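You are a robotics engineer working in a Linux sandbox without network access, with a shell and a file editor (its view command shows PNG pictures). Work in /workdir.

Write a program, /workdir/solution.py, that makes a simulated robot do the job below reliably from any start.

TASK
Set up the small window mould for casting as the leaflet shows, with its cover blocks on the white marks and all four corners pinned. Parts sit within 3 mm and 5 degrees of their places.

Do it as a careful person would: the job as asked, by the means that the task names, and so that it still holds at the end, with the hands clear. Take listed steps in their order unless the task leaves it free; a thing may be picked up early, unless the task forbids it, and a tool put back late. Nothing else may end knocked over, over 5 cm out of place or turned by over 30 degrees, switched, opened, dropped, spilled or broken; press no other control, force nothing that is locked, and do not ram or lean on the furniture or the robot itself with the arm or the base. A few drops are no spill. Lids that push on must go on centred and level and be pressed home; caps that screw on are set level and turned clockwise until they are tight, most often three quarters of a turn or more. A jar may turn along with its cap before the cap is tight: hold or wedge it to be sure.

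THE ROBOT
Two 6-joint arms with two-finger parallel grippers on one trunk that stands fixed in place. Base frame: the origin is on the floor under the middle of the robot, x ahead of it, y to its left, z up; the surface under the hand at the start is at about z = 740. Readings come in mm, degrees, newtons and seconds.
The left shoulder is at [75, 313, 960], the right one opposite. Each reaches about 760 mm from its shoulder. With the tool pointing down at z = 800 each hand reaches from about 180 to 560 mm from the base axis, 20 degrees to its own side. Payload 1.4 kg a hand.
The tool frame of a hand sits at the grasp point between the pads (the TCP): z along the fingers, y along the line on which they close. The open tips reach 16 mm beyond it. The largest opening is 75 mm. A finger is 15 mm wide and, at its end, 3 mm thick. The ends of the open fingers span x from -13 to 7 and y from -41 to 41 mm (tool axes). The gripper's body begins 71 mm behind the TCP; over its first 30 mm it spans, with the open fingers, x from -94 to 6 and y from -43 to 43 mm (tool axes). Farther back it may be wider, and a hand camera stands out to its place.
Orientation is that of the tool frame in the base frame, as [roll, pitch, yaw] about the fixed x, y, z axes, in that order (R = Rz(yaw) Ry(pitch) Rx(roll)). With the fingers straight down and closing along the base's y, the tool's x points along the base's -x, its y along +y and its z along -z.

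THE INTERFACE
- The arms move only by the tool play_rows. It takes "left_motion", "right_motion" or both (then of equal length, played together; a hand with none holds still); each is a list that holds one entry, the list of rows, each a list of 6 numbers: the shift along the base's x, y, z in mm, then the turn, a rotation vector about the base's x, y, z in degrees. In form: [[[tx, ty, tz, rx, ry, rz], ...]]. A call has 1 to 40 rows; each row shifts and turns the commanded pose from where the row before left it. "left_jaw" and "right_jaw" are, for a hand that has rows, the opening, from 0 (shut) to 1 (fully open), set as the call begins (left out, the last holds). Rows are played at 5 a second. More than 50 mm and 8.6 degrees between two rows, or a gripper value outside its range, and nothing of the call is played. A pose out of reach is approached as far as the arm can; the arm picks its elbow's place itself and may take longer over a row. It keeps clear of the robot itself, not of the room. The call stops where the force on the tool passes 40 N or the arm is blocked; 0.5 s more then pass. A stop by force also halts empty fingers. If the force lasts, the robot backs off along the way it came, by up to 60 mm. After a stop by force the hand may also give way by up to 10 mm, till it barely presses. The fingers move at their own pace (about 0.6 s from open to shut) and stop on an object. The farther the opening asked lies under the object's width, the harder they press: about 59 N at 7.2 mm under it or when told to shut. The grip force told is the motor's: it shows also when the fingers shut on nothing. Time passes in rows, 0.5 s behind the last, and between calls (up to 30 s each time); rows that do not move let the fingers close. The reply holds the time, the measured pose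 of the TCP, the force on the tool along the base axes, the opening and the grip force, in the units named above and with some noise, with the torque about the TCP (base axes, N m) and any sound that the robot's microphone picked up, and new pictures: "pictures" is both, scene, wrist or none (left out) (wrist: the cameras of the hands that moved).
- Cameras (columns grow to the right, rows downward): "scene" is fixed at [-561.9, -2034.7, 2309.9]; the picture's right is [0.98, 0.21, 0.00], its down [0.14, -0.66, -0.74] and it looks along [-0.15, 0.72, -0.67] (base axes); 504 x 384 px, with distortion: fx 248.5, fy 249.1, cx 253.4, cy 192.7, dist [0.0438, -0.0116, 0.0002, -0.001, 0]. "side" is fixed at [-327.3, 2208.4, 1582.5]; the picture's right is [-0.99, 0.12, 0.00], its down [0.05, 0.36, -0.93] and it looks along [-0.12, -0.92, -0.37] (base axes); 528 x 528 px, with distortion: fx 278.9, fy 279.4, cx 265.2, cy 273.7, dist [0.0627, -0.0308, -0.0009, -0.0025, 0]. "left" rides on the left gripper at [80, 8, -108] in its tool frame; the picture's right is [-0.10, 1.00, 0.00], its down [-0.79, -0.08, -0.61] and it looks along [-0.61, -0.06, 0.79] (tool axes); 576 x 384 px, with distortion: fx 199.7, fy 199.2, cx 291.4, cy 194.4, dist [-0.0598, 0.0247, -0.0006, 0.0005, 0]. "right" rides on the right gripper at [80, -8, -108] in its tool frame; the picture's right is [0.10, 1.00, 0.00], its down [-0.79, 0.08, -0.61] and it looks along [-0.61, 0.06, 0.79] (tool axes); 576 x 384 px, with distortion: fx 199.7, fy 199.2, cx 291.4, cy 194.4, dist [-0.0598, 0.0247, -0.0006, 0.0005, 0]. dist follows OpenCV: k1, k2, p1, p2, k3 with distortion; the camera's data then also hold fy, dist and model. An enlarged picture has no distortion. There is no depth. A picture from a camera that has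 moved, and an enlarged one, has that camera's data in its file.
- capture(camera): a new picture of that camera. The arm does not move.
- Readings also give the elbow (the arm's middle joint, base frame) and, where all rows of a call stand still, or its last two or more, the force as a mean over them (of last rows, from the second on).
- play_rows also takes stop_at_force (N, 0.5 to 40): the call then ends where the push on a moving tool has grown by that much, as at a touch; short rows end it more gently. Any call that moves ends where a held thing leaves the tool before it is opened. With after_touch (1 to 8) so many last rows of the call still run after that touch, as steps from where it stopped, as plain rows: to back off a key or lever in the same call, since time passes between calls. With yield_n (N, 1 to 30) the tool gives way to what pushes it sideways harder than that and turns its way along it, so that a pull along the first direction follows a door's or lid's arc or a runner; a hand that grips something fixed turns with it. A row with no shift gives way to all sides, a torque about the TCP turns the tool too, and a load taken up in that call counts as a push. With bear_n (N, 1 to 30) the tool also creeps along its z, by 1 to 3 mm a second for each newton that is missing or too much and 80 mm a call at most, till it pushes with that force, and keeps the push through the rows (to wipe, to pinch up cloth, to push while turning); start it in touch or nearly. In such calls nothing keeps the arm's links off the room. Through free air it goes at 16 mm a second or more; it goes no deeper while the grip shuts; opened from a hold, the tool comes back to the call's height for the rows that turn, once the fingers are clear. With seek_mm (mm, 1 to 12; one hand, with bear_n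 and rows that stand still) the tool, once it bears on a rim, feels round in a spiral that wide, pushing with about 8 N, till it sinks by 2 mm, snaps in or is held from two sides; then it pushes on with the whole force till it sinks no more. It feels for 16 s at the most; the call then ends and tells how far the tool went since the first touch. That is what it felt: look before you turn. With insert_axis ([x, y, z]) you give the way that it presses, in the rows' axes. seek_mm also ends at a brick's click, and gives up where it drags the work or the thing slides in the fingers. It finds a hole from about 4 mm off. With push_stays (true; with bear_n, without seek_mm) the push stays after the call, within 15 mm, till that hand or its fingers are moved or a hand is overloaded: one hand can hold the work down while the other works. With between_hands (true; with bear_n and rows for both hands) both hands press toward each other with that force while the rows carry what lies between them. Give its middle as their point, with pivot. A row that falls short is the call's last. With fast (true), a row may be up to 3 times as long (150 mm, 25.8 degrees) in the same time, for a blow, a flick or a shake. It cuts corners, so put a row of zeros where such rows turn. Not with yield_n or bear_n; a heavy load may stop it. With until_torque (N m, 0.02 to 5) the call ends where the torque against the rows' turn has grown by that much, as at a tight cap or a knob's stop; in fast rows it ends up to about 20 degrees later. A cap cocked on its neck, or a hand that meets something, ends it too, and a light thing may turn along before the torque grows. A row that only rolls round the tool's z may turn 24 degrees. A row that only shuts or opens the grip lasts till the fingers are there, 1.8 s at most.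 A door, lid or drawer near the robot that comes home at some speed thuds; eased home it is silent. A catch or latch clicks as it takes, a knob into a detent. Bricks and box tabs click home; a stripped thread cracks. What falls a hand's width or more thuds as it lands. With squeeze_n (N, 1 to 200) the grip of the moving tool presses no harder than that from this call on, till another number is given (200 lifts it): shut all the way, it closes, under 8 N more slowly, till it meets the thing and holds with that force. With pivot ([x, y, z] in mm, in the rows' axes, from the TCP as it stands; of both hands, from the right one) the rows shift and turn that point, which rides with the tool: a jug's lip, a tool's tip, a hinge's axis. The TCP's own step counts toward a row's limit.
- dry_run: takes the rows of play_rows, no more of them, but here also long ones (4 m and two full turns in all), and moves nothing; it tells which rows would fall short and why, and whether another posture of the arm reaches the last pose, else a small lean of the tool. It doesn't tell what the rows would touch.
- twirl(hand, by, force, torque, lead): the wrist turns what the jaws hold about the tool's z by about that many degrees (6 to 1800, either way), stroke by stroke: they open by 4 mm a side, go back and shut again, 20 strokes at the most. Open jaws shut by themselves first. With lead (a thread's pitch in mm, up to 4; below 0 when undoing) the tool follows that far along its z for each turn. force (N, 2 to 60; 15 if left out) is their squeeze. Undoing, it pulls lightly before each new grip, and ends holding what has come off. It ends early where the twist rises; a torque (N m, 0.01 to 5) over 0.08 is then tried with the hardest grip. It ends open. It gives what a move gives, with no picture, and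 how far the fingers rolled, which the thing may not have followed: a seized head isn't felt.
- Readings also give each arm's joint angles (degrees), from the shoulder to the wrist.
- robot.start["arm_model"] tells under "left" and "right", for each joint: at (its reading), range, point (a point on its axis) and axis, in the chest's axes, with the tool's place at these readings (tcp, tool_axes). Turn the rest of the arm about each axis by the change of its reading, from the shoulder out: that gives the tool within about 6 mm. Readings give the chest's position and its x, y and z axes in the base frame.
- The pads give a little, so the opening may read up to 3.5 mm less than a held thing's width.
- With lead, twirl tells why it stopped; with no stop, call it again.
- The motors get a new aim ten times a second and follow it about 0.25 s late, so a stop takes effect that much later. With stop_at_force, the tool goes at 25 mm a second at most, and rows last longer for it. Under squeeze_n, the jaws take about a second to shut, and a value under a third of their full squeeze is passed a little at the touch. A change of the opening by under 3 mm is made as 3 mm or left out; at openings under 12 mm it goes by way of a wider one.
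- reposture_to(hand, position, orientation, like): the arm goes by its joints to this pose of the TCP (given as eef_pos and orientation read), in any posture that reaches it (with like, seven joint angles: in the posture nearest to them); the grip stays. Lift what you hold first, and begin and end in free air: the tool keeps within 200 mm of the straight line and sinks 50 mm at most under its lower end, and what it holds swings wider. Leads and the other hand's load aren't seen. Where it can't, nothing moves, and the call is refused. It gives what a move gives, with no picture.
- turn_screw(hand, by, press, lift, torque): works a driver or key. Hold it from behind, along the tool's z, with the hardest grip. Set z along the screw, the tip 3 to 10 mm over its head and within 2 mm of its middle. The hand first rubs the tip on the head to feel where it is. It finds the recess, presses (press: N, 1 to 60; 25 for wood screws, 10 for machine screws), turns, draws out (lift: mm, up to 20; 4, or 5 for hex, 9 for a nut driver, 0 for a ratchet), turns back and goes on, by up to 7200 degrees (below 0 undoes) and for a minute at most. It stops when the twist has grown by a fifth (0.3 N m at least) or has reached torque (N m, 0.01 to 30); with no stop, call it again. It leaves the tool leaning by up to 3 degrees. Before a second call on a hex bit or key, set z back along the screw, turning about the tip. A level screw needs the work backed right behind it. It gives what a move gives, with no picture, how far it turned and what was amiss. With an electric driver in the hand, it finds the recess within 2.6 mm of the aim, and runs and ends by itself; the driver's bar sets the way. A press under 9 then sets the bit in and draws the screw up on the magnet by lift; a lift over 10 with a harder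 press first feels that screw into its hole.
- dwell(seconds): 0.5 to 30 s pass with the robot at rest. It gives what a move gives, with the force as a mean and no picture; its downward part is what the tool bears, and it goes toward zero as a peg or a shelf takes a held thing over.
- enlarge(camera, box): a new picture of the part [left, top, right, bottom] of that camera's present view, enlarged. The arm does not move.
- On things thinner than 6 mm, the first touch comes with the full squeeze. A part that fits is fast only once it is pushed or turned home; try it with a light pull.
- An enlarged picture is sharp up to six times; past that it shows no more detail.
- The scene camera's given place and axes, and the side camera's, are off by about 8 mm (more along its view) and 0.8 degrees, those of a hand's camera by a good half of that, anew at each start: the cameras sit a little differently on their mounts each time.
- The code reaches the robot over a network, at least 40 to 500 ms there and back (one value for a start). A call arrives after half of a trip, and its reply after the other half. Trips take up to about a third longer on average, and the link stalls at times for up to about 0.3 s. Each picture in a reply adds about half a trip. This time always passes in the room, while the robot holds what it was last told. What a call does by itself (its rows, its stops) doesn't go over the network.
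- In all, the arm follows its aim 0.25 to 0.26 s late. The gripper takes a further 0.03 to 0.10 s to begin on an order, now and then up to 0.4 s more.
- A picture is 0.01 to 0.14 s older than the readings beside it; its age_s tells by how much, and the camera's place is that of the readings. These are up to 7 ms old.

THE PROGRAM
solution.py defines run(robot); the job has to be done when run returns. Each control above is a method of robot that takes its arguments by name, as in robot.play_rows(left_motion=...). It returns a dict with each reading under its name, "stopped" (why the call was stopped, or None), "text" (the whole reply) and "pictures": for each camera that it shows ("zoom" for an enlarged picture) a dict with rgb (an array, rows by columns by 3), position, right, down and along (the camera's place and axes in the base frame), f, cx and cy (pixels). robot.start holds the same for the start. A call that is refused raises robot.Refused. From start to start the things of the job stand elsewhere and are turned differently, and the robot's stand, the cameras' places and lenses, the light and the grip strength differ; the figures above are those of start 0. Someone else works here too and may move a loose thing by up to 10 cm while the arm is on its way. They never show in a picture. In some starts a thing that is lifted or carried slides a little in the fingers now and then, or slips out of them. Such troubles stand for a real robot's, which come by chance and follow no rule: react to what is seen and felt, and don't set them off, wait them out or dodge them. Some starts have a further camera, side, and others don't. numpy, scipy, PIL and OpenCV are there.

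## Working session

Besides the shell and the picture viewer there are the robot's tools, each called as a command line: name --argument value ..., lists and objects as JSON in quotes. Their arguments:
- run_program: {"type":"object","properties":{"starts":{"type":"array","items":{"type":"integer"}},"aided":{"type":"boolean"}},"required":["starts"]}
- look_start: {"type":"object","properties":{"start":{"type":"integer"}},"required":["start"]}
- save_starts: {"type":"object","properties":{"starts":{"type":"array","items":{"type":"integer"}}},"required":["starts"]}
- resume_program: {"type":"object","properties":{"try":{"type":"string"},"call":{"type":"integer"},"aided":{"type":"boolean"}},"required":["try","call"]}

Start 0 reads:
t: 0.0
left_eef_pos: [300.5, 554.4, 958.3]
left_orientation: [179.0, -0.1, -179.9]
left_wrist_force: [0.3, -0.9, 0.0]
left_moment: [-0.02, 0.01, 0.03]
left_opening: 74.9
left_gripper_force: 0.0
left_joint angles: [-41.5, 23.9, 0.0, 80.5, 75.0, 90.8, -41.4]
left_elbow: [155.0, 383.8, 1201.1]
right_eef_pos: [318.5, -95.4, 955.7]
right_orientation: [179.4, 0.0, -179.7]
right_wrist_force: [-0.3, -0.6, -0.6]
right_moment: [-0.02, 0.02, 0.03]
right_opening: 74.9
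right_gripper_force: 0.0
right_joint angles: [33.9, 20.4, 0.0, 85.9, 73.3, 89.5, 33.6]
right_elbow: [153.0, -237.9, 1206.9]
chest position: [-0.1, 0.1, 959.9]
chest axes: [[1.0, 0.0, 0.0], [0.0, 1.0, 0.0], [0.0, 0.0, 1.0]]
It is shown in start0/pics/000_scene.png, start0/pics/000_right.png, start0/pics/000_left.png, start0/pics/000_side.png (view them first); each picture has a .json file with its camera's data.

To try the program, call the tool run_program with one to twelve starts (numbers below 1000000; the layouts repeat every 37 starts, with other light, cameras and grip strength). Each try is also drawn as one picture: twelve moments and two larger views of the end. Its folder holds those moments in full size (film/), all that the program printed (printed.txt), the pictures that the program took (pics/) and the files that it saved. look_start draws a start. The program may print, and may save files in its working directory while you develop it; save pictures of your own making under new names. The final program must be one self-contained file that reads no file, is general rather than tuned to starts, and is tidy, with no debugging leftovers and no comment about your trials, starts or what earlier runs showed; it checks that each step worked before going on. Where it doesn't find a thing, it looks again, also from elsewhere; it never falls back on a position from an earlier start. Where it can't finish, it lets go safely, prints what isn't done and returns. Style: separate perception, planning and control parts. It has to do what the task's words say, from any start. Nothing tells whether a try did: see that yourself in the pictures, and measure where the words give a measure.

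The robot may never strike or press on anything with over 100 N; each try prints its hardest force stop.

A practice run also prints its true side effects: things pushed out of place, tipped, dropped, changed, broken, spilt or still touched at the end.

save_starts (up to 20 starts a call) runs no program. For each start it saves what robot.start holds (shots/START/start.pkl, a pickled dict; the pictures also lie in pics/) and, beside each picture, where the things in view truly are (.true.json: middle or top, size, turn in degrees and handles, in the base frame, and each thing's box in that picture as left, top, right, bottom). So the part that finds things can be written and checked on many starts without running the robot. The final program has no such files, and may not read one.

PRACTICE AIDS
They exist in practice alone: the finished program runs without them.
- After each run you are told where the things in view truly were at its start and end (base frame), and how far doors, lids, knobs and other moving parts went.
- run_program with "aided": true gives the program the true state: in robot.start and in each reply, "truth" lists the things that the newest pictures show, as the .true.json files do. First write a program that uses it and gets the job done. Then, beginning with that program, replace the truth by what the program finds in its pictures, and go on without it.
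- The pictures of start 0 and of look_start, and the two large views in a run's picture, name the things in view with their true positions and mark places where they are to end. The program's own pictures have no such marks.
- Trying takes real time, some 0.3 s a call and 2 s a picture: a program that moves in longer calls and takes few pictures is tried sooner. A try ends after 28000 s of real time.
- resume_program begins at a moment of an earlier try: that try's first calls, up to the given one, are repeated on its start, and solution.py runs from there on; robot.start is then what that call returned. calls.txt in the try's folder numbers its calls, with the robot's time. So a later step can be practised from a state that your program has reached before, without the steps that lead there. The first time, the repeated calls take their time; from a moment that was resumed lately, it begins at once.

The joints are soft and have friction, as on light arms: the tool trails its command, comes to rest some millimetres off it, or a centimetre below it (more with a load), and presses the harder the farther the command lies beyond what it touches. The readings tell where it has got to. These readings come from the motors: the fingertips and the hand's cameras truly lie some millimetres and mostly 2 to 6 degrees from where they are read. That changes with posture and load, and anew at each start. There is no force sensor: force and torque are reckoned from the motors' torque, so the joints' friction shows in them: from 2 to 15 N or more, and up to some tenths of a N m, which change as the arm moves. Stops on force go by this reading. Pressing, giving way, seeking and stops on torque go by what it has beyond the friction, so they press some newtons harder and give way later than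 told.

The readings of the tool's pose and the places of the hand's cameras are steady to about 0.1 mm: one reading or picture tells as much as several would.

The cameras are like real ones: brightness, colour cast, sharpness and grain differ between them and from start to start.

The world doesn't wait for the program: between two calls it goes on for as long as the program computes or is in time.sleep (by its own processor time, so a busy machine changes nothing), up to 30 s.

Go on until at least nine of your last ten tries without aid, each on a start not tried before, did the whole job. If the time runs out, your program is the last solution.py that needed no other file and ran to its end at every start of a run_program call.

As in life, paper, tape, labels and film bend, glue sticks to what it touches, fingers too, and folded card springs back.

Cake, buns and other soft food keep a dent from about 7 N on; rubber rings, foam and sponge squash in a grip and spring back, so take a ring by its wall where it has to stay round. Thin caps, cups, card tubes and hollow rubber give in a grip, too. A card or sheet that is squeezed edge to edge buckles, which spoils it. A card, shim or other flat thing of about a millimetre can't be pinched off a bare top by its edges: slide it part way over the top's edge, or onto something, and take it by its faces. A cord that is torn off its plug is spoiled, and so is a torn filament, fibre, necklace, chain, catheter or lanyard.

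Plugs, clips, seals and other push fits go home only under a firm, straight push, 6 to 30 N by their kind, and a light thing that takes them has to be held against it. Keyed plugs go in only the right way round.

```bash
cd /workdir; ls -laR . | head -50; cat start0/pics/*.json; nproc; free -g; python3 -c "import cv2, scipy, numpy; print(cv2.__version__, scipy.__version__, numpy.__version__)"; pip list 2>/dev/null
```

```text
.:
total 16
drwxr-xr-x  4 agent agent 4096 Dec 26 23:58 .
drwxr-xr-x 22 root  root  4096 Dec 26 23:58 ..
drwxr-xr-x  2 agent agent 4096 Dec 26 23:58 pics
drwxr-xr-x  3 agent agent 4096 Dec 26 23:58 start0

./pics:
total 8
drwxr-xr-x 2 agent agent 4096 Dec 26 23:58 .
drwxr-xr-x 4 agent agent 4096 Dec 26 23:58 ..

./start0:
total 12
drwxr-xr-x 3 agent agent 4096 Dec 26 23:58 .
drwxr-xr-x 4 agent agent 4096 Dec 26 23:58 ..
drwxr-xr-x 2 agent agent 4096 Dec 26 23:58 pics

./start0/pics:
total 1412
drwxr-xr-x 2 agent agent   4096 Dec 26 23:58 .
drwxr-xr-x 3 agent agent   4096 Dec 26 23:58 ..
-rw-r--r-- 1 agent agent    274 Jan  1  1970 000_left.json
-rw-r--r-- 1 agent agent 357186 Jan  1  1970 000_left.png
-rw-r--r-- 1 agent agent    275 Jan  1  1970 000_right.json
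-rw-r--r-- 1 agent agent 303768 Jan  1  1970 000_right.png
-rw-r--r-- 1 agent agent    274 Jan  1  1970 000_scene.json
-rw-r--r-- 1 agent agent 343236 Jan  1  1970 000_scene.png
-rw-r--r-- 1 agent agent    277 Jan  1  1970 000_side.json
-rw-r--r-- 1 agent agent 407937 Jan  1  1970 000_side.png
{"position": [221.4, 561.0, 1066.9], "right": [0.0961, 0.9952, 0.0163], "down": [0.788, -0.086, 0.6097], "along": [0.6082, -0.0458, -0.7924], "f": 199.7, "cx": 291.4, "cy": 194.4, "fy": 199.2, "dist": [-0.0598, 0.0247, -0.0006, 0.0005, 0], "model": "radial", "age_s": 0.042}{"position": [238.6, -103.6, 1063.6], "right": [-0.102, 0.9947, 0.0101], "down": [0.7872, 0.0745, 0.6122], "along": [0.6083, 0.0704, -0.7906], "f": 199.7, "cx": 291.4, "cy": 194.4, "fy": 199.2, "dist": [-0.0598, 0.0247, -0.0006, 0.0005, 0], "model": "radial", "age_s": 0.022}{"position": [-561.9, -2034.7, 2309.9], "right": [0.9781, 0.2081, 0.0], "down": [0.14, -0.6581, -0.7398], "along": [-0.1539, 0.7236, -0.6728], "f": 248.5, "cx": 253.4, "cy": 192.7, "fy": 249.1, "dist": [0.0438, -0.0116, 0.0002, -0.001, 0], "model": "radial", "age_s": 0.029}{"position": [-327.3, 2208.4, 1582.5], "right": [-0.9922, 0.125, 0.0], "down": [0.0458, 0.3633, -0.9305], "along": [-0.1164, -0.9232, -0.3662], "f": 278.9, "cx": 265.2, "cy": 273.7, "fy": 279.4, "dist": [0.0627, -0.0308, -0.0009, -0.0025, 0], "model": "radial", "age_s": 0.056}2
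               total        used        free      shared  buff/cache   available
Mem:               3           0           3           0           0           3
Swap:              0           0           0
4.12.0 1.16.1 2.3.5
```

View /workdir/start0/pics/000_scene.png

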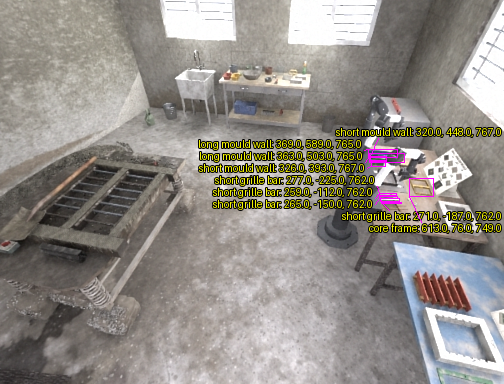

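View /workdir/start0/pics/000_right.png

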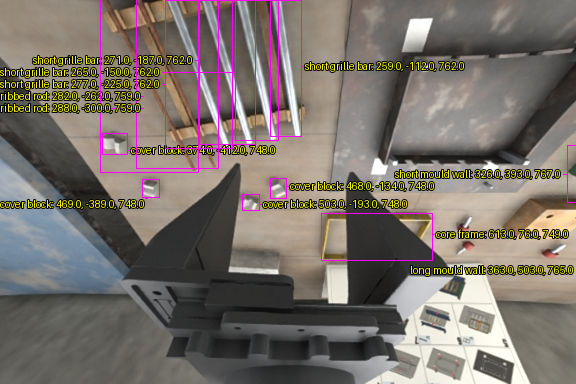

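View /workdir/start0/pics/000_left.png

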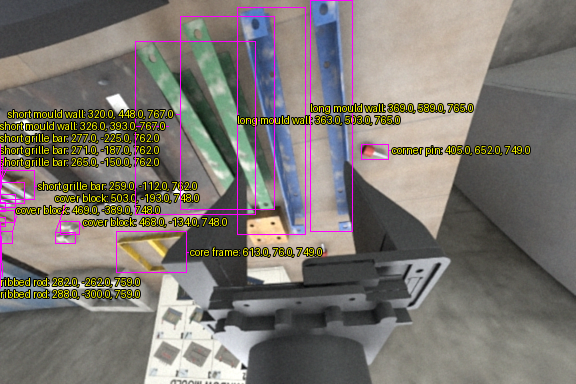

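View /workdir/start0/pics/000_side.png

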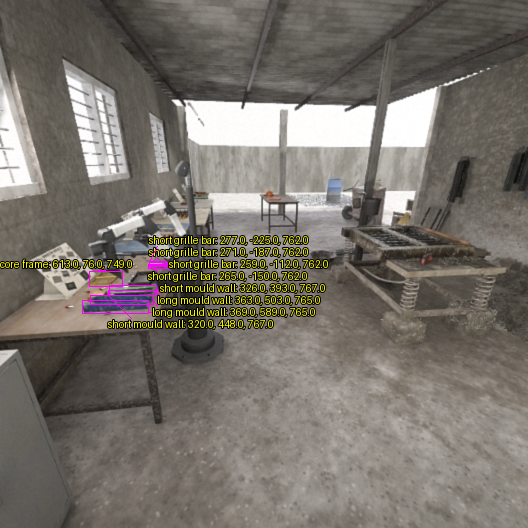

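save_starts --starts '[0,1,2,3,4,5,6,7,8,9,10,11,12,13,14,15,16,17,18,19]'

```text
shots/0: start.pkl, pics/000_scene.true.json, pics/000_right.true.json, pics/000_left.true.json, pics/000_side.true.json
shots/1: start.pkl, pics/000_scene.true.json, pics/000_right.true.json, pics/000_left.true.json, pics/000_side.true.json
shots/2: start.pkl, pics/000_scene.true.json, pics/000_right.true.json, pics/000_left.true.json, pics/000_side.true.json
shots/3: start.pkl, pics/000_scene.true.json, pics/000_right.true.json, pics/000_left.true.json, pics/000_side.true.json
shots/4: start.pkl, pics/000_scene.true.json, pics/000_right.true.json, pics/000_left.true.json, pics/000_side.true.json
shots/5: start.pkl, pics/000_scene.true.json, pics/000_right.true.json, pics/000_left.true.json, pics/000_side.true.json
shots/6: start.pkl, pics/000_scene.true.json, pics/000_right.true.json, pics/000_left.true.json, pics/000_side.true.json
shots/7: start.pkl, pics/000_scene.true.json, pics/000_right.true.json, pics/000_left.true.json, pics/000_side.true.json
shots/8: start.pkl, pics/000_scene.true.json, pics/000_right.true.json, pics/000_left.true.json, pics/000_side.true.json
shots/9: start.pkl, pics/000_scene.true.json, pics/000_right.true.json, pics/000_left.true.json, pics/000_side.true.json
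shots/10: start.pkl, pics/000_scene.true.json, pics/000_right.true.json, pics/000_left.true.json, pics/000_side.true.json
shots/11: start.pkl, pics/000_scene.true.json, pics/000_right.true.json, pics/000_left.true.json, pics/000_side.true.json
shots/12: start.pkl, pics/000_scene.true.json, pics/000_right.true.json, pics/000_left.true.json, pics/000_side.true.json
shots/13: start.pkl, pics/000_scene.true.json, pics/000_right.true.json, pics/000_left.true.json, pics/000_side.true.json
shots/14: start.pkl, pics/000_scene.true.json, pics/000_right.true.json, pics/000_left.true.json, pics/000_side.true.json
shots/15: start.pkl, pics/000_scene.true.json, pics/000_right.true.json, pics/000_left.true.json, pics/000_side.true.json
shots/16: start.pkl, pics/000_scene.true.json, pics/000_right.true.json, pics/000_left.true.json, pics/000_side.true.json
shots/17: start.pkl, pics/000_scene.true.json, pics/000_right.true.json, pics/000_left.true.json, pics/000_side.true.json
shots/18: start.pkl, pics/000_scene.true.json, pics/000_right.true.json, pics/000_left.true.json, pics/000_side.true.json
shots/19: start.pkl, pics/000_scene.true.json, pics/000_right.true.json, pics/000_left.true.json, pics/000_side.true.json
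```

```bash
cd /workdir; ls shots/0 shots/0/pics; for f in shots/0/pics/*.true.json; do echo $f; cat $f; echo; done; python3 -c "
import pickle
d=pickle.load(open('shots/0/start.pkl','rb'))
for k,v in d.items():
    if k=='pictures':
        for c,p in v.items(): print(c,{kk:(vv if kk!='rgb' else vv.shape) for kk,vv in p.items()})
    else: print(k,':',v)
"
```

```text
shots/0:
pics
start.pkl

shots/0/pics:
000_left.json
000_left.png
000_left.true.json
000_right.json
000_right.png
000_right.true.json
000_scene.json
000_scene.png
000_scene.true.json
000_side.json
000_side.png
000_side.true.json
shots/0/pics/000_left.true.json
{"time_s": 0.0, "things": [{"name": "cover block", "centre": [469.0, -389.0, 748.0], "size": [20.0, 28.0, 17.0], "yaw": -109.0, "tilt": 0, "foot_top_z": [740.0, 757.0], "box": [-10, 231, 12, 243]}, {"name": "cover block", "centre": [468.0, -134.0, 748.0], "size": [20.0, 28.0, 17.0], "yaw": 119.0, "tilt": 0, "foot_top_z": [740.0, 757.0], "box": [60, 221, 79, 234]}, {"name": "cover block", "centre": [503.0, -193.0, 748.0], "size": [20.0, 28.0, 17.0], "yaw": 153.0, "tilt": 0, "foot_top_z": [740.0, 757.0], "box": [55, 232, 75, 243]}, {"name": "cover block", "centre": [374.0, -412.0, 748.0], "size": [20.0, 28.0, 17.0], "yaw": 154.0, "tilt": 0, "foot_top_z": [740.0, 757.0]}, {"name": "short grille bar", "centre": [259.0, -112.0, 762.0], "size": [200.0, 12.0, 12.0], "yaw": 9.0, "tilt": 0, "foot_top_z": [756.0, 768.0], "box": [-9, 170, 34, 199]}, {"name": "short grille bar", "centre": [265.0, -150.0, 762.0], "size": [200.0, 12.0, 12.0], "yaw": 9.0, "tilt": 0, "foot_top_z": [756.0, 768.0], "box": [-9, 182, 24, 203]}, {"name": "short grille bar", "centre": [271.0, -187.0, 762.0], "size": [200.0, 12.0, 12.0], "yaw": 9.0, "tilt": 0, "foot_top_z": [756.0, 768.0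], "box": [-9, 194, 15, 207]}, {"name": "short grille bar", "centre": [277.0, -225.0, 762.0], "size": [200.0, 12.0, 12.0], "yaw": 9.0, "tilt": 0, "foot_top_z": [756.0, 768.0], "box": [-9, 202, 5, 211]}, {"name": "ribbed rod", "centre": [282.0, -262.0, 759.0], "size": [270.0, 6.0, 6.0], "yaw": 9.0, "tilt": 0, "foot_top_z": [756.0, 762.0], "box": [-9, 210, 14, 222]}, {"name": "ribbed rod", "centre": [288.0, -300.0, 759.0], "size": [270.0, 6.0, 6.0], "yaw": 9.0, "tilt": 0, "foot_top_z": [756.0, 762.0], "box": [-9, 217, 5, 226]}, {"name": "core frame", "centre": [613.0, 76.0, 749.0], "size": [220.0, 145.0, 18.0], "yaw": -91.0, "tilt": 0, "foot_top_z": [740.0, 758.0], "box": [116, 231, 186, 272]}, {"name": "long mould wall", "centre": [363.0, 503.0, 765.0], "size": [352.0, 27.0, 50.0], "yaw": -4.0, "tilt": 0, "foot_top_z": [740.0, 790.0], "box": [237, 7, 305, 234]}, {"name": "long mould wall", "centre": [369.0, 589.0, 765.0], "size": [352.0, 27.0, 50.0], "yaw": 180.0, "tilt": 0, "foot_top_z": [740.0, 790.0], "box": [310, 0, 352, 231]}, {"name": "short mould wall", "centre": [326.0, 393.0, 767.0], "size": [279.0, 26.0, 53.0], "yaw": 6.0, "tilt": 0, "foot_top_z": [740.0, 793.0], "box": [135, 41, 255, 214]}, {"name": "short mould wall", "centre": [320.0, 448.0, 767.0], "size": [279.0, 26.0, 53.0], "yaw": 0.0, "tilt": 0, "foot_top_z": [740.0, 793.0], "box": [180, 16, 274, 209]}, {"name": "corner pin", "centre": [405.0, 652.0, 749.0], "size": [18.0, 18.0, 46.0], "yaw": -30.0, "tilt": 91, "foot_top_z": [740.0, 759.0], "box": [361, 144, 388, 159]}]}
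shots/0/pics/000_right.true.json
{"time_s": 0.0, "things": [{"name": "cover block", "centre": [469.0, -389.0, 748.0], "size": [20.0, 28.0, 17.0], "yaw": -109.0, "tilt": 0, "foot_top_z": [740.0, 757.0], "box": [142, 179, 159, 197]}, {"name": "cover block", "centre": [468.0, -134.0, 748.0], "size": [20.0, 28.0, 17.0], "yaw": 119.0, "tilt": 0, "foot_top_z": [740.0, 757.0], "box": [270, 178, 286, 198]}, {"name": "cover block", "centre": [503.0, -193.0, 748.0], "size": [20.0, 28.0, 17.0], "yaw": 153.0, "tilt": 0, "foot_top_z": [740.0, 757.0], "box": [242, 194, 259, 210]}, {"name": "cover block", "centre": [374.0, -412.0, 748.0], "size": [20.0, 28.0, 17.0], "yaw": 154.0, "tilt": 0, "foot_top_z": [740.0, 757.0], "box": [102, 133, 127, 154]}, {"name": "short grille bar", "centre": [259.0, -112.0, 762.0], "size": [200.0, 12.0, 12.0], "yaw": 9.0, "tilt": 0, "foot_top_z": [756.0, 768.0], "box": [270, 0, 301, 136]}, {"name": "short grille bar", "centre": [265.0, -150.0, 762.0], "size": [200.0, 12.0, 12.0], "yaw": 9.0, "tilt": 0, "foot_top_z": [756.0, 768.0], "box": [235, 0, 278, 140]}, {"name": "short grille bar", "centre": [271.0, -187.0, 762.0], "size": [200.0, 12.0, 12.0], "yaw": 9.0, "tilt": 0, "foot_top_z": [756.0, 768.0], "box": [199, 0, 255, 144]}, {"name": "short grille bar", "centre": [277.0, -225.0, 762.0], "size": [200.0, 12.0, 12.0], "yaw": 9.0, "tilt": 0, "foot_top_z": [756.0, 768.0], "box": [165, 0, 232, 148]}, {"name": "ribbed rod", "centre": [282.0, -262.0, 759.0], "size": [270.0, 6.0, 6.0], "yaw": 9.0, "tilt": 0, "foot_top_z": [756.0, 762.0], "box": [136, -1, 218, 168]}, {"name": "ribbed rod", "centre": [288.0, -300.0, 759.0], "size": [270.0, 6.0, 6.0], "yaw": 9.0, "tilt": 0, "foot_top_z": [756.0, 762.0], "box": [100, -3, 198, 172]}, {"name": "core frame", "centre":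 [613.0, 76.0, 749.0], "size": [220.0, 145.0, 18.0], "yaw": -91.0, "tilt": 0, "foot_top_z": [740.0, 758.0], "box": [321, 213, 432, 260]}, {"name": "long mould wall", "centre": [363.0, 503.0, 765.0], "size": [352.0, 27.0, 50.0], "yaw": -4.0, "tilt": 0, "foot_top_z": [740.0, 790.0], "box": [585, 198, 593, 225]}, {"name": "long mould wall", "centre": [369.0, 589.0, 765.0], "size": [352.0, 27.0, 50.0], "yaw": 180.0, "tilt": 0, "foot_top_z": [740.0, 790.0]}, {"name": "short mould wall", "centre": [326.0, 393.0, 767.0], "size": [279.0, 26.0, 53.0], "yaw": 6.0, "tilt": 0, "foot_top_z": [740.0, 793.0], "box": [567, 145, 594, 202]}, {"name": "short mould wall", "centre": [320.0, 448.0, 767.0], "size": [279.0, 26.0, 53.0], "yaw": 0.0, "tilt": 0, "foot_top_z": [740.0, 793.0]}, {"name": "corner pin", "centre": [405.0, 652.0, 749.0], "size": [18.0, 18.0, 46.0], "yaw": -30.0, "tilt": 91, "foot_top_z": [740.0, 759.0]}]}
shots/0/pics/000_scene.true.json
{"time_s": 0.0, "things": [{"name": "cover block", "centre": [469.0, -389.0, 748.0], "size": [20.0, 28.0, 17.0], "yaw": -109.0, "tilt": 0, "foot_top_z": [740.0, 757.0]}, {"name": "cover block", "centre": [468.0, -134.0, 748.0], "size": [20.0, 28.0, 17.0], "yaw": 119.0, "tilt": 0, "foot_top_z": [740.0, 757.0]}, {"name": "cover block", "centre": [503.0, -193.0, 748.0], "size": [20.0, 28.0, 17.0], "yaw": 153.0, "tilt": 0, "foot_top_z": [740.0, 757.0]}, {"name": "cover block", "centre": [374.0, -412.0, 748.0], "size": [20.0, 28.0, 17.0], "yaw": 154.0, "tilt": 0, "foot_top_z": [740.0, 757.0]}, {"name": "short grille bar", "centre": [259.0, -112.0, 762.0], "size": [200.0, 12.0, 12.0], "yaw": 9.0, "tilt": 0, "foot_top_z": [756.0, 768.0], "box": [379, 193, 396, 195]}, {"name": "short grille bar", "centre": [265.0, -150.0, 762.0], "size": [200.0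, 12.0, 12.0], "yaw": 9.0, "tilt": 0, "foot_top_z": [756.0, 768.0], "box": [379, 196, 397, 198]}, {"name": "short grille bar", "centre": [271.0, -187.0, 762.0], "size": [200.0, 12.0, 12.0], "yaw": 9.0, "tilt": 0, "foot_top_z": [756.0, 768.0], "box": [380, 198, 399, 201]}, {"name": "short grille bar", "centre": [277.0, -225.0, 762.0], "size": [200.0, 12.0, 12.0], "yaw": 9.0, "tilt": 0, "foot_top_z": [756.0, 768.0], "box": [381, 202, 401, 203]}, {"name": "ribbed rod", "centre": [282.0, -262.0, 759.0], "size": [270.0, 6.0, 6.0], "yaw": 9.0, "tilt": 0, "foot_top_z": [756.0, 762.0]}, {"name": "ribbed rod", "centre": [288.0, -300.0, 759.0], "size": [270.0, 6.0, 6.0], "yaw": 9.0, "tilt": 0, "foot_top_z": [756.0, 762.0]}, {"name": "core frame", "centre": [613.0, 76.0, 749.0], "size": [220.0, 145.0, 18.0], "yaw": -91.0, "tilt": 0, "foot_top_z": [740.0, 758.0], "box": [409, 178, 433, 196]}, {"name": "long mould wall", "centre": [363.0, 503.0, 765.0], "size": [352.0, 27.0, 50.0], "yaw": -4.0, "tilt": 0, "foot_top_z": [740.0, 790.0], "box": [369, 153, 404, 162]}, {"name": "long mould wall", "centre": [369.0, 589.0, 765.0], "size": [352.0, 27.0, 50.0], "yaw": 180.0, "tilt": 0, "foot_top_z": [740.0, 790.0], "box": [368, 149, 397, 157]}, {"name": "short mould wall", "centre": [326.0, 393.0, 767.0], "size": [279.0, 26.0, 53.0], "yaw": 6.0, "tilt": 0, "foot_top_z": [740.0, 793.0], "box": [371, 160, 385, 166]}, {"name": "short mould wall", "centre": [320.0, 448.0, 767.0], "size": [279.0, 26.0, 53.0], "yaw": 0.0, "tilt": 0, "foot_top_z": [740.0, 793.0], "box": [370, 156, 386, 161]}, {"name": "corner pin", "centre": [405.0, 652.0, 749.0], "size": [18.0, 18.0, 46.0], "yaw": -30.0, "tilt": 91, "foot_top_z": [740.0, 759.0]}]}
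shots/0/pics/000_side.true.json
{"time_s": 0.0, "things": [{"name": "cover block", "centre": [469.0, -389.0, 748.0], "size": [20.0, 28.0, 17.0], "yaw": -109.0, "tilt": 0, "foot_top_z": [740.0, 757.0]}, {"name": "cover block", "centre": [468.0, -134.0, 748.0], "size": [20.0, 28.0, 17.0], "yaw": 119.0, "tilt": 0, "foot_top_z": [740.0, 757.0]}, {"name": "cover block", "centre": [503.0, -193.0, 748.0], "size": [20.0, 28.0, 17.0], "yaw": 153.0, "tilt": 0, "foot_top_z": [740.0, 757.0]}, {"name": "cover block", "centre": [374.0, -412.0, 748.0], "size": [20.0, 28.0, 17.0], "yaw": 154.0, "tilt": 0, "foot_top_z": [740.0, 757.0]}, {"name": "short grille bar", "centre": [259.0, -112.0, 762.0], "size": [200.0, 12.0, 12.0], "yaw": 9.0, "tilt": 0, "foot_top_z": [756.0, 768.0], "box": [148, 265, 165, 268]}, {"name": "short grille bar", "centre": [265.0, -150.0, 762.0], "size": [200.0, 12.0, 12.0], "yaw": 9.0, "tilt": 0, "foot_top_z": [756.0, 768.0], "box": [148, 264, 166, 266]}, {"name": "short grille bar", "centre": [271.0, -187.0, 762.0], "size": [200.0, 12.0, 12.0], "yaw": 9.0, "tilt": 0, "foot_top_z": [756.0, 768.0], "box": [149, 262, 167, 264]}, {"name": "short grille bar", "centre": [277.0, -225.0, 762.0], "size": [200.0, 12.0, 12.0], "yaw": 9.0, "tilt": 0, "foot_top_z": [756.0, 768.0], "box": [149, 261, 166, 264]}, {"name": "ribbed rod", "centre": [282.0, -262.0, 759.0], "size": [270.0, 6.0, 6.0], "yaw": 9.0, "tilt": 0, "foot_top_z": [756.0, 762.0]}, {"name": "ribbed rod", "centre": [288.0, -300.0, 759.0], "size": [270.0, 6.0, 6.0], "yaw": 9.0, "tilt": 0, "foot_top_z": [756.0, 762.0]}, {"name": "core frame", "centre": [613.0, 76.0, 749.0], "size": [220.0, 145.0, 18.0], "yaw": -91.0, "tilt": 0, "foot_top_z": [740.0, 758.0], "box": [89, 271, 122, 286]}, {"name": "long mould wall",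 "centre": [363.0, 503.0, 765.0], "size": [352.0, 27.0, 50.0], "yaw": -4.0, "tilt": 0, "foot_top_z": [740.0, 790.0], "box": [90, 295, 153, 304]}, {"name": "long mould wall", "centre": [369.0, 589.0, 765.0], "size": [352.0, 27.0, 50.0], "yaw": 180.0, "tilt": 0, "foot_top_z": [740.0, 790.0], "box": [82, 300, 148, 313]}, {"name": "short mould wall", "centre": [326.0, 393.0, 767.0], "size": [279.0, 26.0, 53.0], "yaw": 6.0, "tilt": 0, "foot_top_z": [740.0, 793.0], "box": [109, 285, 156, 295]}, {"name": "short mould wall", "centre": [320.0, 448.0, 767.0], "size": [279.0, 26.0, 53.0], "yaw": 0.0, "tilt": 0, "foot_top_z": [740.0, 793.0], "box": [108, 290, 155, 295]}, {"name": "corner pin", "centre": [405.0, 652.0, 749.0], "size": [18.0, 18.0, 46.0], "yaw": -30.0, "tilt": 91, "foot_top_z": [740.0, 759.0]}]}
stopped : None
text : t: 0.0
left_eef_pos: [300.5, 554.4, 958.3]
left_orientation: [179.0, -0.1, -179.9]
left_wrist_force: [0.3, -0.9, 0.0]
left_moment: [-0.02, 0.01, 0.03]
left_opening: 74.9
left_gripper_force: 0.0
left_joint angles: [-41.5, 23.9, 0.0, 80.5, 75.0, 90.8, -41.4]
left_elbow: [155.0, 383.8, 1201.1]
right_eef_pos: [318.5, -95.4, 955.7]
right_orientation: [179.4, 0.0, -179.7]
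right_wrist_force: [-0.3, -0.6, -0.6]
right_moment: [-0.02, 0.02, 0.03]
right_opening: 74.9
right_gripper_force: 0.0
right_joint angles: [33.9, 20.4, 0.0, 85.9, 73.3, 89.5, 33.6]
right_elbow: [153.0, -237.9, 1206.9]
chest position: [-0.1, 0.1, 959.9]
chest axes: [[1.0, 0.0, 0.0], [0.0, 1.0, 0.0], [0.0, 0.0, 1.0]]
t : 0.0
left_eef_pos : [300.5, 554.4, 958.3]
left_orientation : [179.0, -0.1, -179.9]
left_wrist_force : [0.3, -0.9, 0.0]
left_moment : [-0.02, 0.01, 0.03]
left_opening : 74.9
left_gripper_force : 0.0
left_joint angles : [-41.5, 23.9, 0.0, 80.5, 75.0, 90.8, -41.4]
left_elbow : [155.0, 383.8, 1201.1]
right_eef_pos : [318.5, -95.4, 955.7]
right_orientation : [179.4, 0.0, -179.7]
right_wrist_force : [-0.3, -0.6, -0.6]
right_moment : [-0.02, 0.02, 0.03]
right_opening : 74.9
right_gripper_force : 0.0
right_joint angles : [33.9, 20.4, 0.0, 85.9, 73.3, 89.5, 33.6]
right_elbow : [153.0, -237.9, 1206.9]
chest position : [-0.1, 0.1, 959.9]
chest axes : [[1.0, 0.0, 0.0], [0.0, 1.0, 0.0], [0.0, 0.0, 1.0]]
scene {'position': array([ -561.9, -2034.7,  2309.9]), 'right': array([0.9781, 0.2081, 0.    ]), 'down': array([ 0.14  , -0.6581, -0.7398]), 'along': array([-0.1539,  0.7236, -0.6728]), 'f': 248.5, 'cx': 253.4, 'cy': 192.7, 'fy': 249.1, 'dist': array([ 0.0438, -0.0116,  0.0002, -0.001 ,  0.    ]), 'model': 'radial', 'age_s': 0.029, 'rgb': (384, 504, 3)}
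right {'position': array([ 238.6, -103.6, 1063.6]), 'right': array([-0.102 ,  0.9947,  0.0101]), 'down': array([0.7872, 0.0745, 0.6122]), 'along': array([ 0.6083,  0.0704, -0.7906]), 'f': 199.7, 'cx': 291.4, 'cy': 194.4, 'fy': 199.2, 'dist': array([-0.0598,  0.0247, -0.0006,  0.0005,  0.    ]), 'model': 'radial', 'age_s': 0.022, 'rgb': (384, 576, 3)}
left {'position': array([ 221.4,  561. , 1066.9]), 'right': array([0.0961, 0.9952, 0.0163]), 'down': array([ 0.788 , -0.086 ,  0.6097]), 'along': array([ 0.6082, -0.0458, -0.7924]), 'f': 199.7, 'cx': 291.4, 'cy': 194.4, 'fy': 199.2, 'dist': array([-0.0598,  0.0247, -0.0006,  0.0005,  0.    ]), 'model': 'radial', 'age_s': 0.042, 'rgb': (384, 576, 3)}
side {'position': array([-327.3, 2208.4, 1582.5]), 'right': array([-0.9922,  0.125 ,  0.    ]), 'down': array([ 0.0458,  0.3633, -0.9305]), 'along': array([-0.1164, -0.9232, -0.3662]), 'f': 278.9, 'cx': 265.2, 'cy': 273.7, 'fy': 279.4, 'dist': array([ 0.0627, -0.0308, -0.0009, -0.0025,  0.    ]), 'model': 'radial', 'age_s': 0.056, 'rgb': (528, 528, 3)}
arm_model : {'left': {'at': [-41.47, 23.9, 0.0, 80.52, 74.99, 90.79, -41.39], 'range': [[-148.0, 173.0], [-88.0, 118.0], [0.0, 0.0], [2.0, 175.0], [-88.0, 88.0], [2.0, 178.0], [-118.0, 118.0]], 'point': [[60.0, 300.0, -40.9], [75.0, 313.2, 0.0], [75.0, 313.2, 0.0], [155.1, 384.1, 241.4], [344.1, 551.1, 238.5], [374.3, 577.8, 164.9], [344.6, 552.2, 129.2]], 'axis': [[0.0, 0.0, -1.0], [-0.6623, 0.7493, 0.0], [0.0, 0.0, 0.0], [-0.6623, 0.7493, 0.0], [-0.6623, 0.7493, 0.0], [0.7492, 0.6623, 0.0104], [0.0014, -0.0173, 0.9999]], 'slides': [False, False, False, False, False, False, False], 'tcp': [300.4, 554.4, -1.7], 'tool_axes': [[-1.0, -0.0015, 0.0014], [-0.0015, 0.9999, 0.0173], [-0.0014, 0.0173, -0.9999]]}, 'right': {'at': [33.85, 20.41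, 0.0, 85.94, 73.33, 89.47, 33.59], 'range': [[-148.0, 173.0], [-88.0, 118.0], [0.0, 0.0], [2.0, 175.0], [-88.0, 88.0], [2.0, 178.0], [-118.0, 118.0]], 'point': [[60.0, -300.0, -40.9], [76.6, -288.8, 0.0], [76.6, -288.8, 0.0], [153.1, -237.5, 247.4], [362.3, -97.2, 236.0], [395.5, -75.0, 162.2], [362.6, -96.6, 126.7]], 'axis': [[0.0, 0.0, 1.0], [-0.5571, 0.8305, 0.0], [0.0, 0.0, 0.0], [-0.5571, 0.8305, 0.0], [-0.5571, 0.8305, 0.0], [-0.8304, -0.5571, -0.0054], [-0.0007, 0.0107, -0.9999]], 'slides': [False, False, False, False, False, False, False], 'tcp': [318.6, -95.4, -4.3], 'tool_axes': [[-1.0, -0.0046, 0.0006], [-0.0046, 0.9999, 0.0107], [-0.0007, 0.0107, -0.9999]]}}
```

save_starts --starts '[20,21,22,23,24,25,26,27,28,29,30,31,32,33,34,35,36]'

```text
shots/20: start.pkl, pics/000_scene.true.json, pics/000_right.true.json, pics/000_left.true.json, pics/000_side.true.json
shots/21: start.pkl, pics/000_scene.true.json, pics/000_right.true.json, pics/000_left.true.json, pics/000_side.true.json
shots/22: start.pkl, pics/000_scene.true.json, pics/000_right.true.json, pics/000_left.true.json, pics/000_side.true.json
shots/23: start.pkl, pics/000_scene.true.json, pics/000_right.true.json, pics/000_left.true.json, pics/000_side.true.json
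shots/24: start.pkl, pics/000_scene.true.json, pics/000_right.true.json, pics/000_left.true.json, pics/000_side.true.json
shots/25: start.pkl, pics/000_scene.true.json, pics/000_right.true.json, pics/000_left.true.json, pics/000_side.true.json
shots/26: start.pkl, pics/000_scene.true.json, pics/000_right.true.json, pics/000_left.true.json, pics/000_side.true.json
shots/27: start.pkl, pics/000_scene.true.json, pics/000_right.true.json, pics/000_left.true.json, pics/000_side.true.json
shots/28: start.pkl, pics/000_scene.true.json, pics/000_right.true.json, pics/000_left.true.json, pics/000_side.true.json
shots/29: start.pkl, pics/000_scene.true.json, pics/000_right.true.json, pics/000_left.true.json, pics/000_side.true.json
shots/30: start.pkl, pics/000_scene.true.json, pics/000_right.true.json, pics/000_left.true.json, pics/000_side.true.json
shots/31: start.pkl, pics/000_scene.true.json, pics/000_right.true.json, pics/000_left.true.json, pics/000_side.true.json
shots/32: start.pkl, pics/000_scene.true.json, pics/000_right.true.json, pics/000_left.true.json, pics/000_side.true.json
shots/33: start.pkl, pics/000_scene.true.json, pics/000_right.true.json, pics/000_left.true.json, pics/000_side.true.json
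shots/34: start.pkl, pics/000_scene.true.json, pics/000_right.true.json, pics/000_left.true.json, pics/000_side.true.json
shots/35: start.pkl, pics/000_scene.true.json, pics/000_right.true.json, pics/000_left.true.json, pics/000_side.true.json
shots/36: start.pkl, pics/000_scene.true.json, pics/000_right.true.json, pics/000_left.true.json, pics/000_side.true.json
```

```bash
cd /workdir; python3 -c "
import pickle,json,glob
for s in range(37):
    d=pickle.load(open(f'shots/{s}/start.pkl','rb'))
    print('==',s,list(d['pictures']),d['left_eef_pos'],d['right_eef_pos'],d['chest position'])
    seen={}
    for f in glob.glob(f'shots/{s}/pics/*.true.json'):
        for t in json.load(open(f))['things']:
            seen[(t['name'],tuple(t['centre']))]=t
    if s<6:
      for k,t in sorted(seen.items()):
        print('  ',t['name'],t['centre'],t['size'],t['yaw'],t['tilt'],t['foot_top_z'])
"
python3 -c "
import pickle,cv2,numpy as np
for s in range(37):
    d=pickle.load(open(f'shots/{s}/start.pkl','rb'))
    im=np.hstack([d['pictures'][c]['rgb'] for c in ('left','right')])
    cv2.imwrite(f'pics/s{s}.png',im[:,:,::-1])
ims=[cv2.imread(f'pics/s{s}.png') for s in range(37)]
for k in range(0,36,4):
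    cv2.imwrite(f'pics/m{k}.png',np.vstack(ims[k:k+4]))
"
```

```text
== 0 ['scene', 'right', 'left', 'side'] [300.5, 554.4, 958.3] [318.5, -95.4, 955.7] [-0.1, 0.1, 959.9]
   core frame [613.0, 76.0, 749.0] [220.0, 145.0, 18.0] -91.0 0 [740.0, 758.0]
   corner pin [405.0, 652.0, 749.0] [18.0, 18.0, 46.0] -30.0 91 [740.0, 759.0]
   cover block [374.0, -412.0, 748.0] [20.0, 28.0, 17.0] 154.0 0 [740.0, 757.0]
   cover block [468.0, -134.0, 748.0] [20.0, 28.0, 17.0] 119.0 0 [740.0, 757.0]
   cover block [469.0, -389.0, 748.0] [20.0, 28.0, 17.0] -109.0 0 [740.0, 757.0]
   cover block [503.0, -193.0, 748.0] [20.0, 28.0, 17.0] 153.0 0 [740.0, 757.0]
   long mould wall [363.0, 503.0, 765.0] [352.0, 27.0, 50.0] -4.0 0 [740.0, 790.0]
   long mould wall [369.0, 589.0, 765.0] [352.0, 27.0, 50.0] 180.0 0 [740.0, 790.0]
   ribbed rod [282.0, -262.0, 759.0] [270.0, 6.0, 6.0] 9.0 0 [756.0, 762.0]
   ribbed rod [288.0, -300.0, 759.0] [270.0, 6.0, 6.0] 9.0 0 [756.0, 762.0]
   short grille bar [259.0, -112.0, 762.0] [200.0, 12.0, 12.0] 9.0 0 [756.0, 768.0]
   short grille bar [265.0, -150.0, 762.0] [200.0, 12.0, 12.0] 9.0 0 [756.0, 768.0]
   short grille bar [271.0, -187.0, 762.0] [200.0, 12.0, 12.0] 9.0 0 [756.0, 768.0]
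   short grille bar [277.0, -225.0, 762.0] [200.0, 12.0, 12.0] 9.0 0 [756.0, 768.0]
   short mould wall [320.0, 448.0, 767.0] [279.0, 26.0, 53.0] 0.0 0 [740.0, 793.0]
   short mould wall [326.0, 393.0, 767.0] [279.0, 26.0, 53.0] 6.0 0 [740.0, 793.0]
== 1 ['scene', 'right', 'left', 'side'] [271.6, 447.2, 981.0] [343.8, -192.0, 959.1] [-0.0, -0.1, 960.0]
   core frame [695.0, -17.0, 749.0] [220.0, 145.0, 18.0] -100.0 0 [740.0, 758.0]
   corner pin [618.0, 241.0, 767.0] [18.0, 18.0, 46.0] -163.0 0 [744.0, 790.0]
   cover block [349.0, -489.0, 748.0] [20.0, 28.0, 17.0] 24.0 0 [740.0, 757.0]
   cover block [539.0, -485.0, 748.0] [20.0, 28.0, 17.0] -106.0 0 [740.0, 757.0]
   cover block [678.0, -461.0, 748.0] [20.0, 28.0, 17.0] -5.0 0 [740.0, 757.0]
   cover block [683.0, -297.0, 748.0] [20.0, 28.0, 17.0] 129.0 0 [740.0, 757.0]
   long mould wall [486.0, 350.0, 765.0] [352.0, 27.0, 50.0] -3.0 0 [740.0, 790.0]
   long mould wall [494.0, 476.0, 765.0] [352.0, 27.0, 50.0] 176.0 0 [740.0, 790.0]
   ribbed rod [476.0, -377.0, 759.0] [270.0, 6.0, 6.0] 7.0 0 [756.0, 762.0]
   ribbed rod [481.0, -415.0, 759.0] [270.0, 6.0, 6.0] 7.0 0 [756.0, 762.0]
   short grille bar [458.0, -226.0, 762.0] [200.0, 12.0, 12.0] 7.0 0 [756.0, 768.0]
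   short grille bar [462.0, -264.0, 762.0] [200.0, 12.0, 12.0] 7.0 0 [756.0, 768.0]
   short grille bar [467.0, -302.0, 762.0] [200.0, 12.0, 12.0] 7.0 0 [756.0, 768.0]
   short grille bar [471.0, -339.0, 762.0] [200.0, 12.0, 12.0] 7.0 0 [756.0, 768.0]
   short mould wall [417.0, 220.0, 767.0] [279.0, 26.0, 53.0] 1.0 0 [740.0, 793.0]
   short mould wall [434.0, 287.0, 767.0] [279.0, 26.0, 53.0] -2.0 0 [740.0, 793.0]
== 2 ['scene', 'right', 'left', 'side'] [306.5, 543.1, 955.8] [397.1, -301.0, 954.8] [-0.1, -0.0, 960.0]
   core frame [591.0, 191.0, 749.0] [220.0, 145.0, 18.0] -96.0 0 [740.0, 758.0]
   corner pin [276.0, 585.0, 749.0] [18.0, 18.0, 46.0] -149.0 91 [740.0, 759.0]
   cover block [352.0, -413.0, 748.0] [20.0, 28.0, 17.0] -43.0 0 [740.0, 757.0]
   cover block [389.0, -229.0, 748.0] [20.0, 28.0, 17.0] -132.0 0 [740.0, 757.0]
   cover block [443.0, -134.0, 748.0] [20.0, 28.0, 17.0] -31.0 0 [740.0, 757.0]
   cover block [562.0, -356.0, 748.0] [20.0, 28.0, 17.0] 117.0 0 [740.0, 757.0]
   long mould wall [341.0, 516.0, 765.0] [352.0, 27.0, 50.0] 0.0 0 [740.0, 790.0]
   long mould wall [378.0, 455.0, 765.0] [352.0, 27.0, 50.0] -4.0 0 [740.0, 790.0]
   ribbed rod [241.0, -322.0, 759.0] [270.0, 6.0, 6.0] 0.0 0 [756.0, 762.0]
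   ribbed rod [241.0, -284.0, 759.0] [270.0, 6.0, 6.0] 0.0 0 [756.0, 762.0]
   short grille bar [241.0, -246.0, 762.0] [200.0, 12.0, 12.0] 0.0 0 [756.0, 768.0]
   short grille bar [241.0, -208.0, 762.0] [200.0, 12.0, 12.0] 0.0 0 [756.0, 768.0]
   short grille bar [241.0, -170.0, 762.0] [200.0, 12.0, 12.0] 0.0 0 [756.0, 768.0]
   short grille bar [241.0, -132.0, 762.0] [200.0, 12.0, 12.0] 0.0 0 [756.0, 768.0]
   short mould wall [284.0, 330.0, 767.0] [279.0, 26.0, 53.0] -3.0 0 [740.0, 793.0]
   short mould wall [319.0, 388.0, 767.0] [279.0, 26.0, 53.0] 3.0 0 [740.0, 793.0]
== 3 ['scene', 'right', 'left', 'side'] [280.4, 433.0, 1000.6] [320.8, -229.4, 1005.9] [-0.0, 0.1, 960.0]
   core frame [692.0, 44.0, 749.0] [220.0, 145.0, 18.0] -83.0 0 [740.0, 758.0]
   corner pin [726.0, 270.0, 749.0] [18.0, 18.0, 46.0] -7.0 91 [740.0, 759.0]
   cover block [405.0, -507.0, 748.0] [20.0, 28.0, 17.0] -169.0 0 [740.0, 757.0]
   cover block [536.0, -469.0, 748.0] [20.0, 28.0, 17.0] -152.0 0 [740.0, 757.0]
   cover block [539.0, -231.0, 748.0] [20.0, 28.0, 17.0] -25.0 0 [740.0, 757.0]
   cover block [630.0, -272.0, 748.0] [20.0, 28.0, 17.0] -103.0 0 [740.0, 757.0]
   long mould wall [439.0, 426.0, 765.0] [352.0, 27.0, 50.0] 179.0 0 [740.0, 790.0]
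   long mould wall [439.0, 532.0, 765.0] [352.0, 27.0, 50.0] 18.0 0 [740.0, 790.0]
   ribbed rod [375.0, -417.0, 759.0] [270.0, 6.0, 6.0] -2.0 0 [756.0, 762.0]
   ribbed rod [377.0, -379.0, 759.0] [270.0, 6.0, 6.0] -2.0 0 [756.0, 762.0]
   short grille bar [378.0, -341.0, 762.0] [200.0, 12.0, 12.0] -2.0 0 [756.0, 768.0]
   short grille bar [379.0, -303.0, 762.0] [200.0, 12.0, 12.0] -2.0 0 [756.0, 768.0]
   short grille bar [380.0, -266.0, 762.0] [200.0, 12.0, 12.0] -2.0 0 [756.0, 768.0]
   short grille bar [382.0, -228.0, 762.0] [200.0, 12.0, 12.0] -2.0 0 [756.0, 768.0]
   short mould wall [388.0, 325.0, 767.0] [279.0, 26.0, 53.0] 6.0 0 [740.0, 793.0]
   short mould wall [419.0, 240.0, 767.0] [279.0, 26.0, 53.0] 2.0 0 [740.0, 793.0]
== 4 ['scene', 'right', 'left', 'side'] [324.2, 228.2, 955.1] [267.6, -60.8, 978.9] [0.0, 0.1, 959.9]
   core frame [704.0, 59.0, 749.0] [220.0, 145.0, 18.0] -88.0 0 [740.0, 758.0]
   corner pin [720.0, 219.0, 749.0] [18.0, 18.0, 46.0] -4.0 91 [737.0, 761.0]
   cover block [485.0, -122.0, 748.0] [20.0, 28.0, 17.0] 110.0 0 [740.0, 757.0]
   cover block [563.0, -251.0, 748.0] [20.0, 28.0, 17.0] -121.0 0 [740.0, 757.0]
   cover block [570.0, -195.0, 748.0] [20.0, 28.0, 17.0] 128.0 0 [740.0, 757.0]
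   cover block [574.0, -122.0, 748.0] [20.0, 28.0, 17.0] -166.0 0 [740.0, 757.0]
   long mould wall [455.0, 462.0, 765.0] [352.0, 27.0, 50.0] 3.0 0 [740.0, 790.0]
   long mould wall [474.0, 531.0, 765.0] [352.0, 27.0, 50.0] 179.0 0 [740.0, 790.0]
   ribbed rod [329.0, -297.0, 759.0] [270.0, 6.0, 6.0] 4.0 0 [756.0, 762.0]
   ribbed rod [331.0, -335.0, 759.0] [270.0, 6.0, 6.0] 4.0 0 [756.0, 762.0]
   short grille bar [318.0, -146.0, 762.0] [200.0, 12.0, 12.0] 4.0 0 [756.0, 768.0]
   short grille bar [320.0, -183.0, 762.0] [200.0, 12.0, 12.0] 4.0 0 [756.0, 768.0]
   short grille bar [323.0, -221.0, 762.0] [200.0, 12.0, 12.0] 4.0 0 [756.0, 768.0]
   short grille bar [326.0, -259.0, 762.0] [200.0, 12.0, 12.0] 4.0 0 [756.0, 768.0]
   short mould wall [398.0, 354.0, 767.0] [279.0, 26.0, 53.0] 0.0 0 [740.0, 793.0]
   short mould wall [439.0, 408.0, 767.0] [279.0, 26.0, 53.0] 1.0 0 [740.0, 793.0]
== 5 ['scene', 'right', 'left', 'side'] [328.3, 221.2, 954.9] [309.5, -114.0, 956.1] [-0.0, -0.1, 960.0]
   core frame [638.0, 94.0, 749.0] [220.0, 145.0, 18.0] -84.0 0 [740.0, 758.0]
   corner pin [361.0, 598.0, 749.0] [18.0, 18.0, 46.0] 165.0 91 [740.0, 759.0]
   cover block [520.0, -175.0, 748.0] [20.0, 28.0, 17.0] 90.0 0 [740.0, 757.0]
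   cover block [573.0, -77.0, 748.0] [20.0, 28.0, 17.0] 122.0 0 [740.0, 757.0]
   cover block [576.0, -174.0, 748.0] [20.0, 28.0, 17.0] -133.0 0 [740.0, 757.0]
   cover block [773.0, -132.0, 748.0] [20.0, 28.0, 17.0] -149.0 0 [740.0, 757.0]
   long mould wall [395.0, 519.0, 765.0] [352.0, 27.0, 50.0] 0.0 0 [740.0, 790.0]
   long mould wall [487.0, 460.0, 765.0] [352.0, 27.0, 50.0] 5.0 0 [740.0, 790.0]
   ribbed rod [342.0, -314.0, 759.0] [270.0, 6.0, 6.0] -6.0 0 [756.0, 762.0]
   ribbed rod [346.0, -276.0, 759.0] [270.0, 6.0, 6.0] -6.0 0 [756.0, 762.0]
   short grille bar [351.0, -238.0, 762.0] [200.0, 12.0, 12.0] -6.0 0 [756.0, 768.0]
   short grille bar [355.0, -200.0, 762.0] [200.0, 12.0, 12.0] -6.0 0 [756.0, 768.0]
   short grille bar [359.0, -162.0, 762.0] [200.0, 12.0, 12.0] -6.0 0 [756.0, 768.0]
   short grille bar [364.0, -125.0, 762.0] [200.0, 12.0, 12.0] -6.0 0 [756.0, 768.0]
   short mould wall [375.0, 327.0, 767.0] [279.0, 26.0, 53.0] 0.0 0 [740.0, 793.0]
   short mould wall [376.0, 396.0, 767.0] [279.0, 26.0, 53.0] -1.0 0 [740.0, 793.0]
== 6 ['scene', 'right', 'left', 'side'] [288.4, 422.4, 953.9] [357.5, -252.0, 955.8] [-0.1, -0.1, 960.0]
== 7 ['scene', 'right', 'left', 'side'] [349.9, 229.3, 993.9] [299.2, -403.7, 951.9] [0.0, 0.1, 959.8]
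== 8 ['scene', 'right', 'left', 'side'] [342.8, 502.3, 955.1] [338.5, -201.6, 955.6] [-0.1, -0.1, 960.0]
== 9 ['scene', 'right', 'left', 'side'] [272.6, 445.9, 954.3] [250.4, -105.4, 1021.2] [-0.0, 0.0, 960.0]
== 10 ['scene', 'right', 'left', 'side'] [248.9, 479.9, 1013.4] [275.7, -443.8, 975.8] [-0.1, 0.2, 960.0]
== 11 ['scene', 'right', 'left', 'side'] [254.2, 475.3, 994.9] [305.9, -125.5, 955.7] [0.0, 0.1, 960.0]
== 12 ['scene', 'right', 'left', 'side'] [265.4, 59.9, 994.3] [304.9, -300.0, 990.7] [-0.1, -0.1, 960.1]
== 13 ['scene', 'right', 'left', 'side'] [262.2, 464.9, 954.5] [262.1, -461.0, 1013.6] [-0.1, -0.0, 959.9]
== 14 ['scene', 'right', 'left', 'side'] [275.8, 442.1, 976.8] [305.5, -300.3, 977.6] [-0.1, 0.0, 960.1]
== 15 ['scene', 'right', 'left', 'side'] [347.2, 185.2, 955.2] [311.1, -118.4, 955.6] [-0.1, 0.1, 959.9]
== 16 ['scene', 'right', 'left', 'side'] [371.4, 210.2, 955.2] [275.4, -444.5, 1020.5] [0.2, 0.1, 960.1]
== 17 ['scene', 'right', 'left', 'side'] [292.3, 560.9, 956.0] [284.0, -431.0, 991.3] [0.0, 0.0, 960.0]
== 18 ['scene', 'right', 'left', 'side'] [347.0, 183.2, 955.3] [399.0, -300.4, 956.1] [-0.0, 0.1, 959.9]
== 19 ['scene', 'right', 'left', 'side'] [289.9, 562.2, 955.9] [285.4, -430.5, 985.9] [0.1, 0.1, 960.1]
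== 20 ['scene', 'right', 'left', 'side'] [277.2, 572.1, 957.0] [396.9, -297.4, 955.9] [0.0, -0.0, 960.0]
== 21 ['scene', 'right', 'left', 'side'] [217.9, 505.0, 1009.2] [306.3, -297.7, 1009.4] [0.1, -0.0, 960.1]
== 22 ['scene', 'right', 'left', 'side'] [288.1, 422.4, 954.2] [398.2, -302.3, 956.6] [0.2, 0.0, 959.8]
== 23 ['scene', 'right', 'left', 'side'] [202.7, 516.2, 976.7] [301.1, -299.9, 976.9] [0.0, -0.1, 960.0]
== 24 ['scene', 'right', 'left', 'side'] [361.8, 257.9, 955.8] [319.6, -97.5, 955.6] [-0.0, 0.1, 960.0]
== 25 ['scene', 'right', 'left', 'side'] [366.9, 220.3, 955.4] [276.5, -444.1, 953.4] [-0.1, 0.1, 960.0]
== 26 ['scene', 'right', 'left', 'side'] [282.5, 431.7, 953.7] [282.1, -174.7, 1009.6] [0.1, -0.1, 959.9]
== 27 ['scene', 'right', 'left', 'side'] [340.9, 195.9, 955.5] [278.5, -444.6, 952.1] [-0.1, -0.1, 960.1]
== 28 ['scene', 'right', 'left', 'side'] [278.6, 441.9, 1013.9] [246.6, -481.9, 994.6] [-0.0, -0.2, 960.1]
== 29 ['scene', 'right', 'left', 'side'] [273.1, 447.3, 996.1] [341.6, -195.9, 955.5] [-0.0, 0.2, 960.0]
== 30 ['scene', 'right', 'left', 'side'] [315.5, 240.0, 955.1] [396.7, -303.5, 954.9] [-0.2, 0.0, 960.1]
== 31 ['scene', 'right', 'left', 'side'] [276.2, 572.6, 956.9] [397.1, -296.7, 956.3] [0.1, -0.2, 959.8]
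== 32 ['scene', 'right', 'left', 'side'] [265.8, 453.9, 973.5] [260.6, -471.3, 954.2] [-0.1, -0.1, 960.0]
== 33 ['scene', 'right', 'left', 'side'] [241.2, 487.4, 982.0] [306.0, -302.9, 982.1] [-0.1, 0.0, 960.0]
== 34 ['scene', 'right', 'left', 'side'] [294.0, 160.6, 996.3] [354.0, -171.6, 955.7] [-0.2, 0.1, 960.0]
== 35 ['scene', 'right', 'left', 'side'] [303.7, 390.9, 954.4] [294.7, -262.3, 955.0] [0.0, -0.0, 960.1]
== 36 ['scene', 'right', 'left', 'side'] [325.8, 222.6, 995.9] [322.6, -82.2, 956.7] [-0.1, 0.1, 959.8]
```

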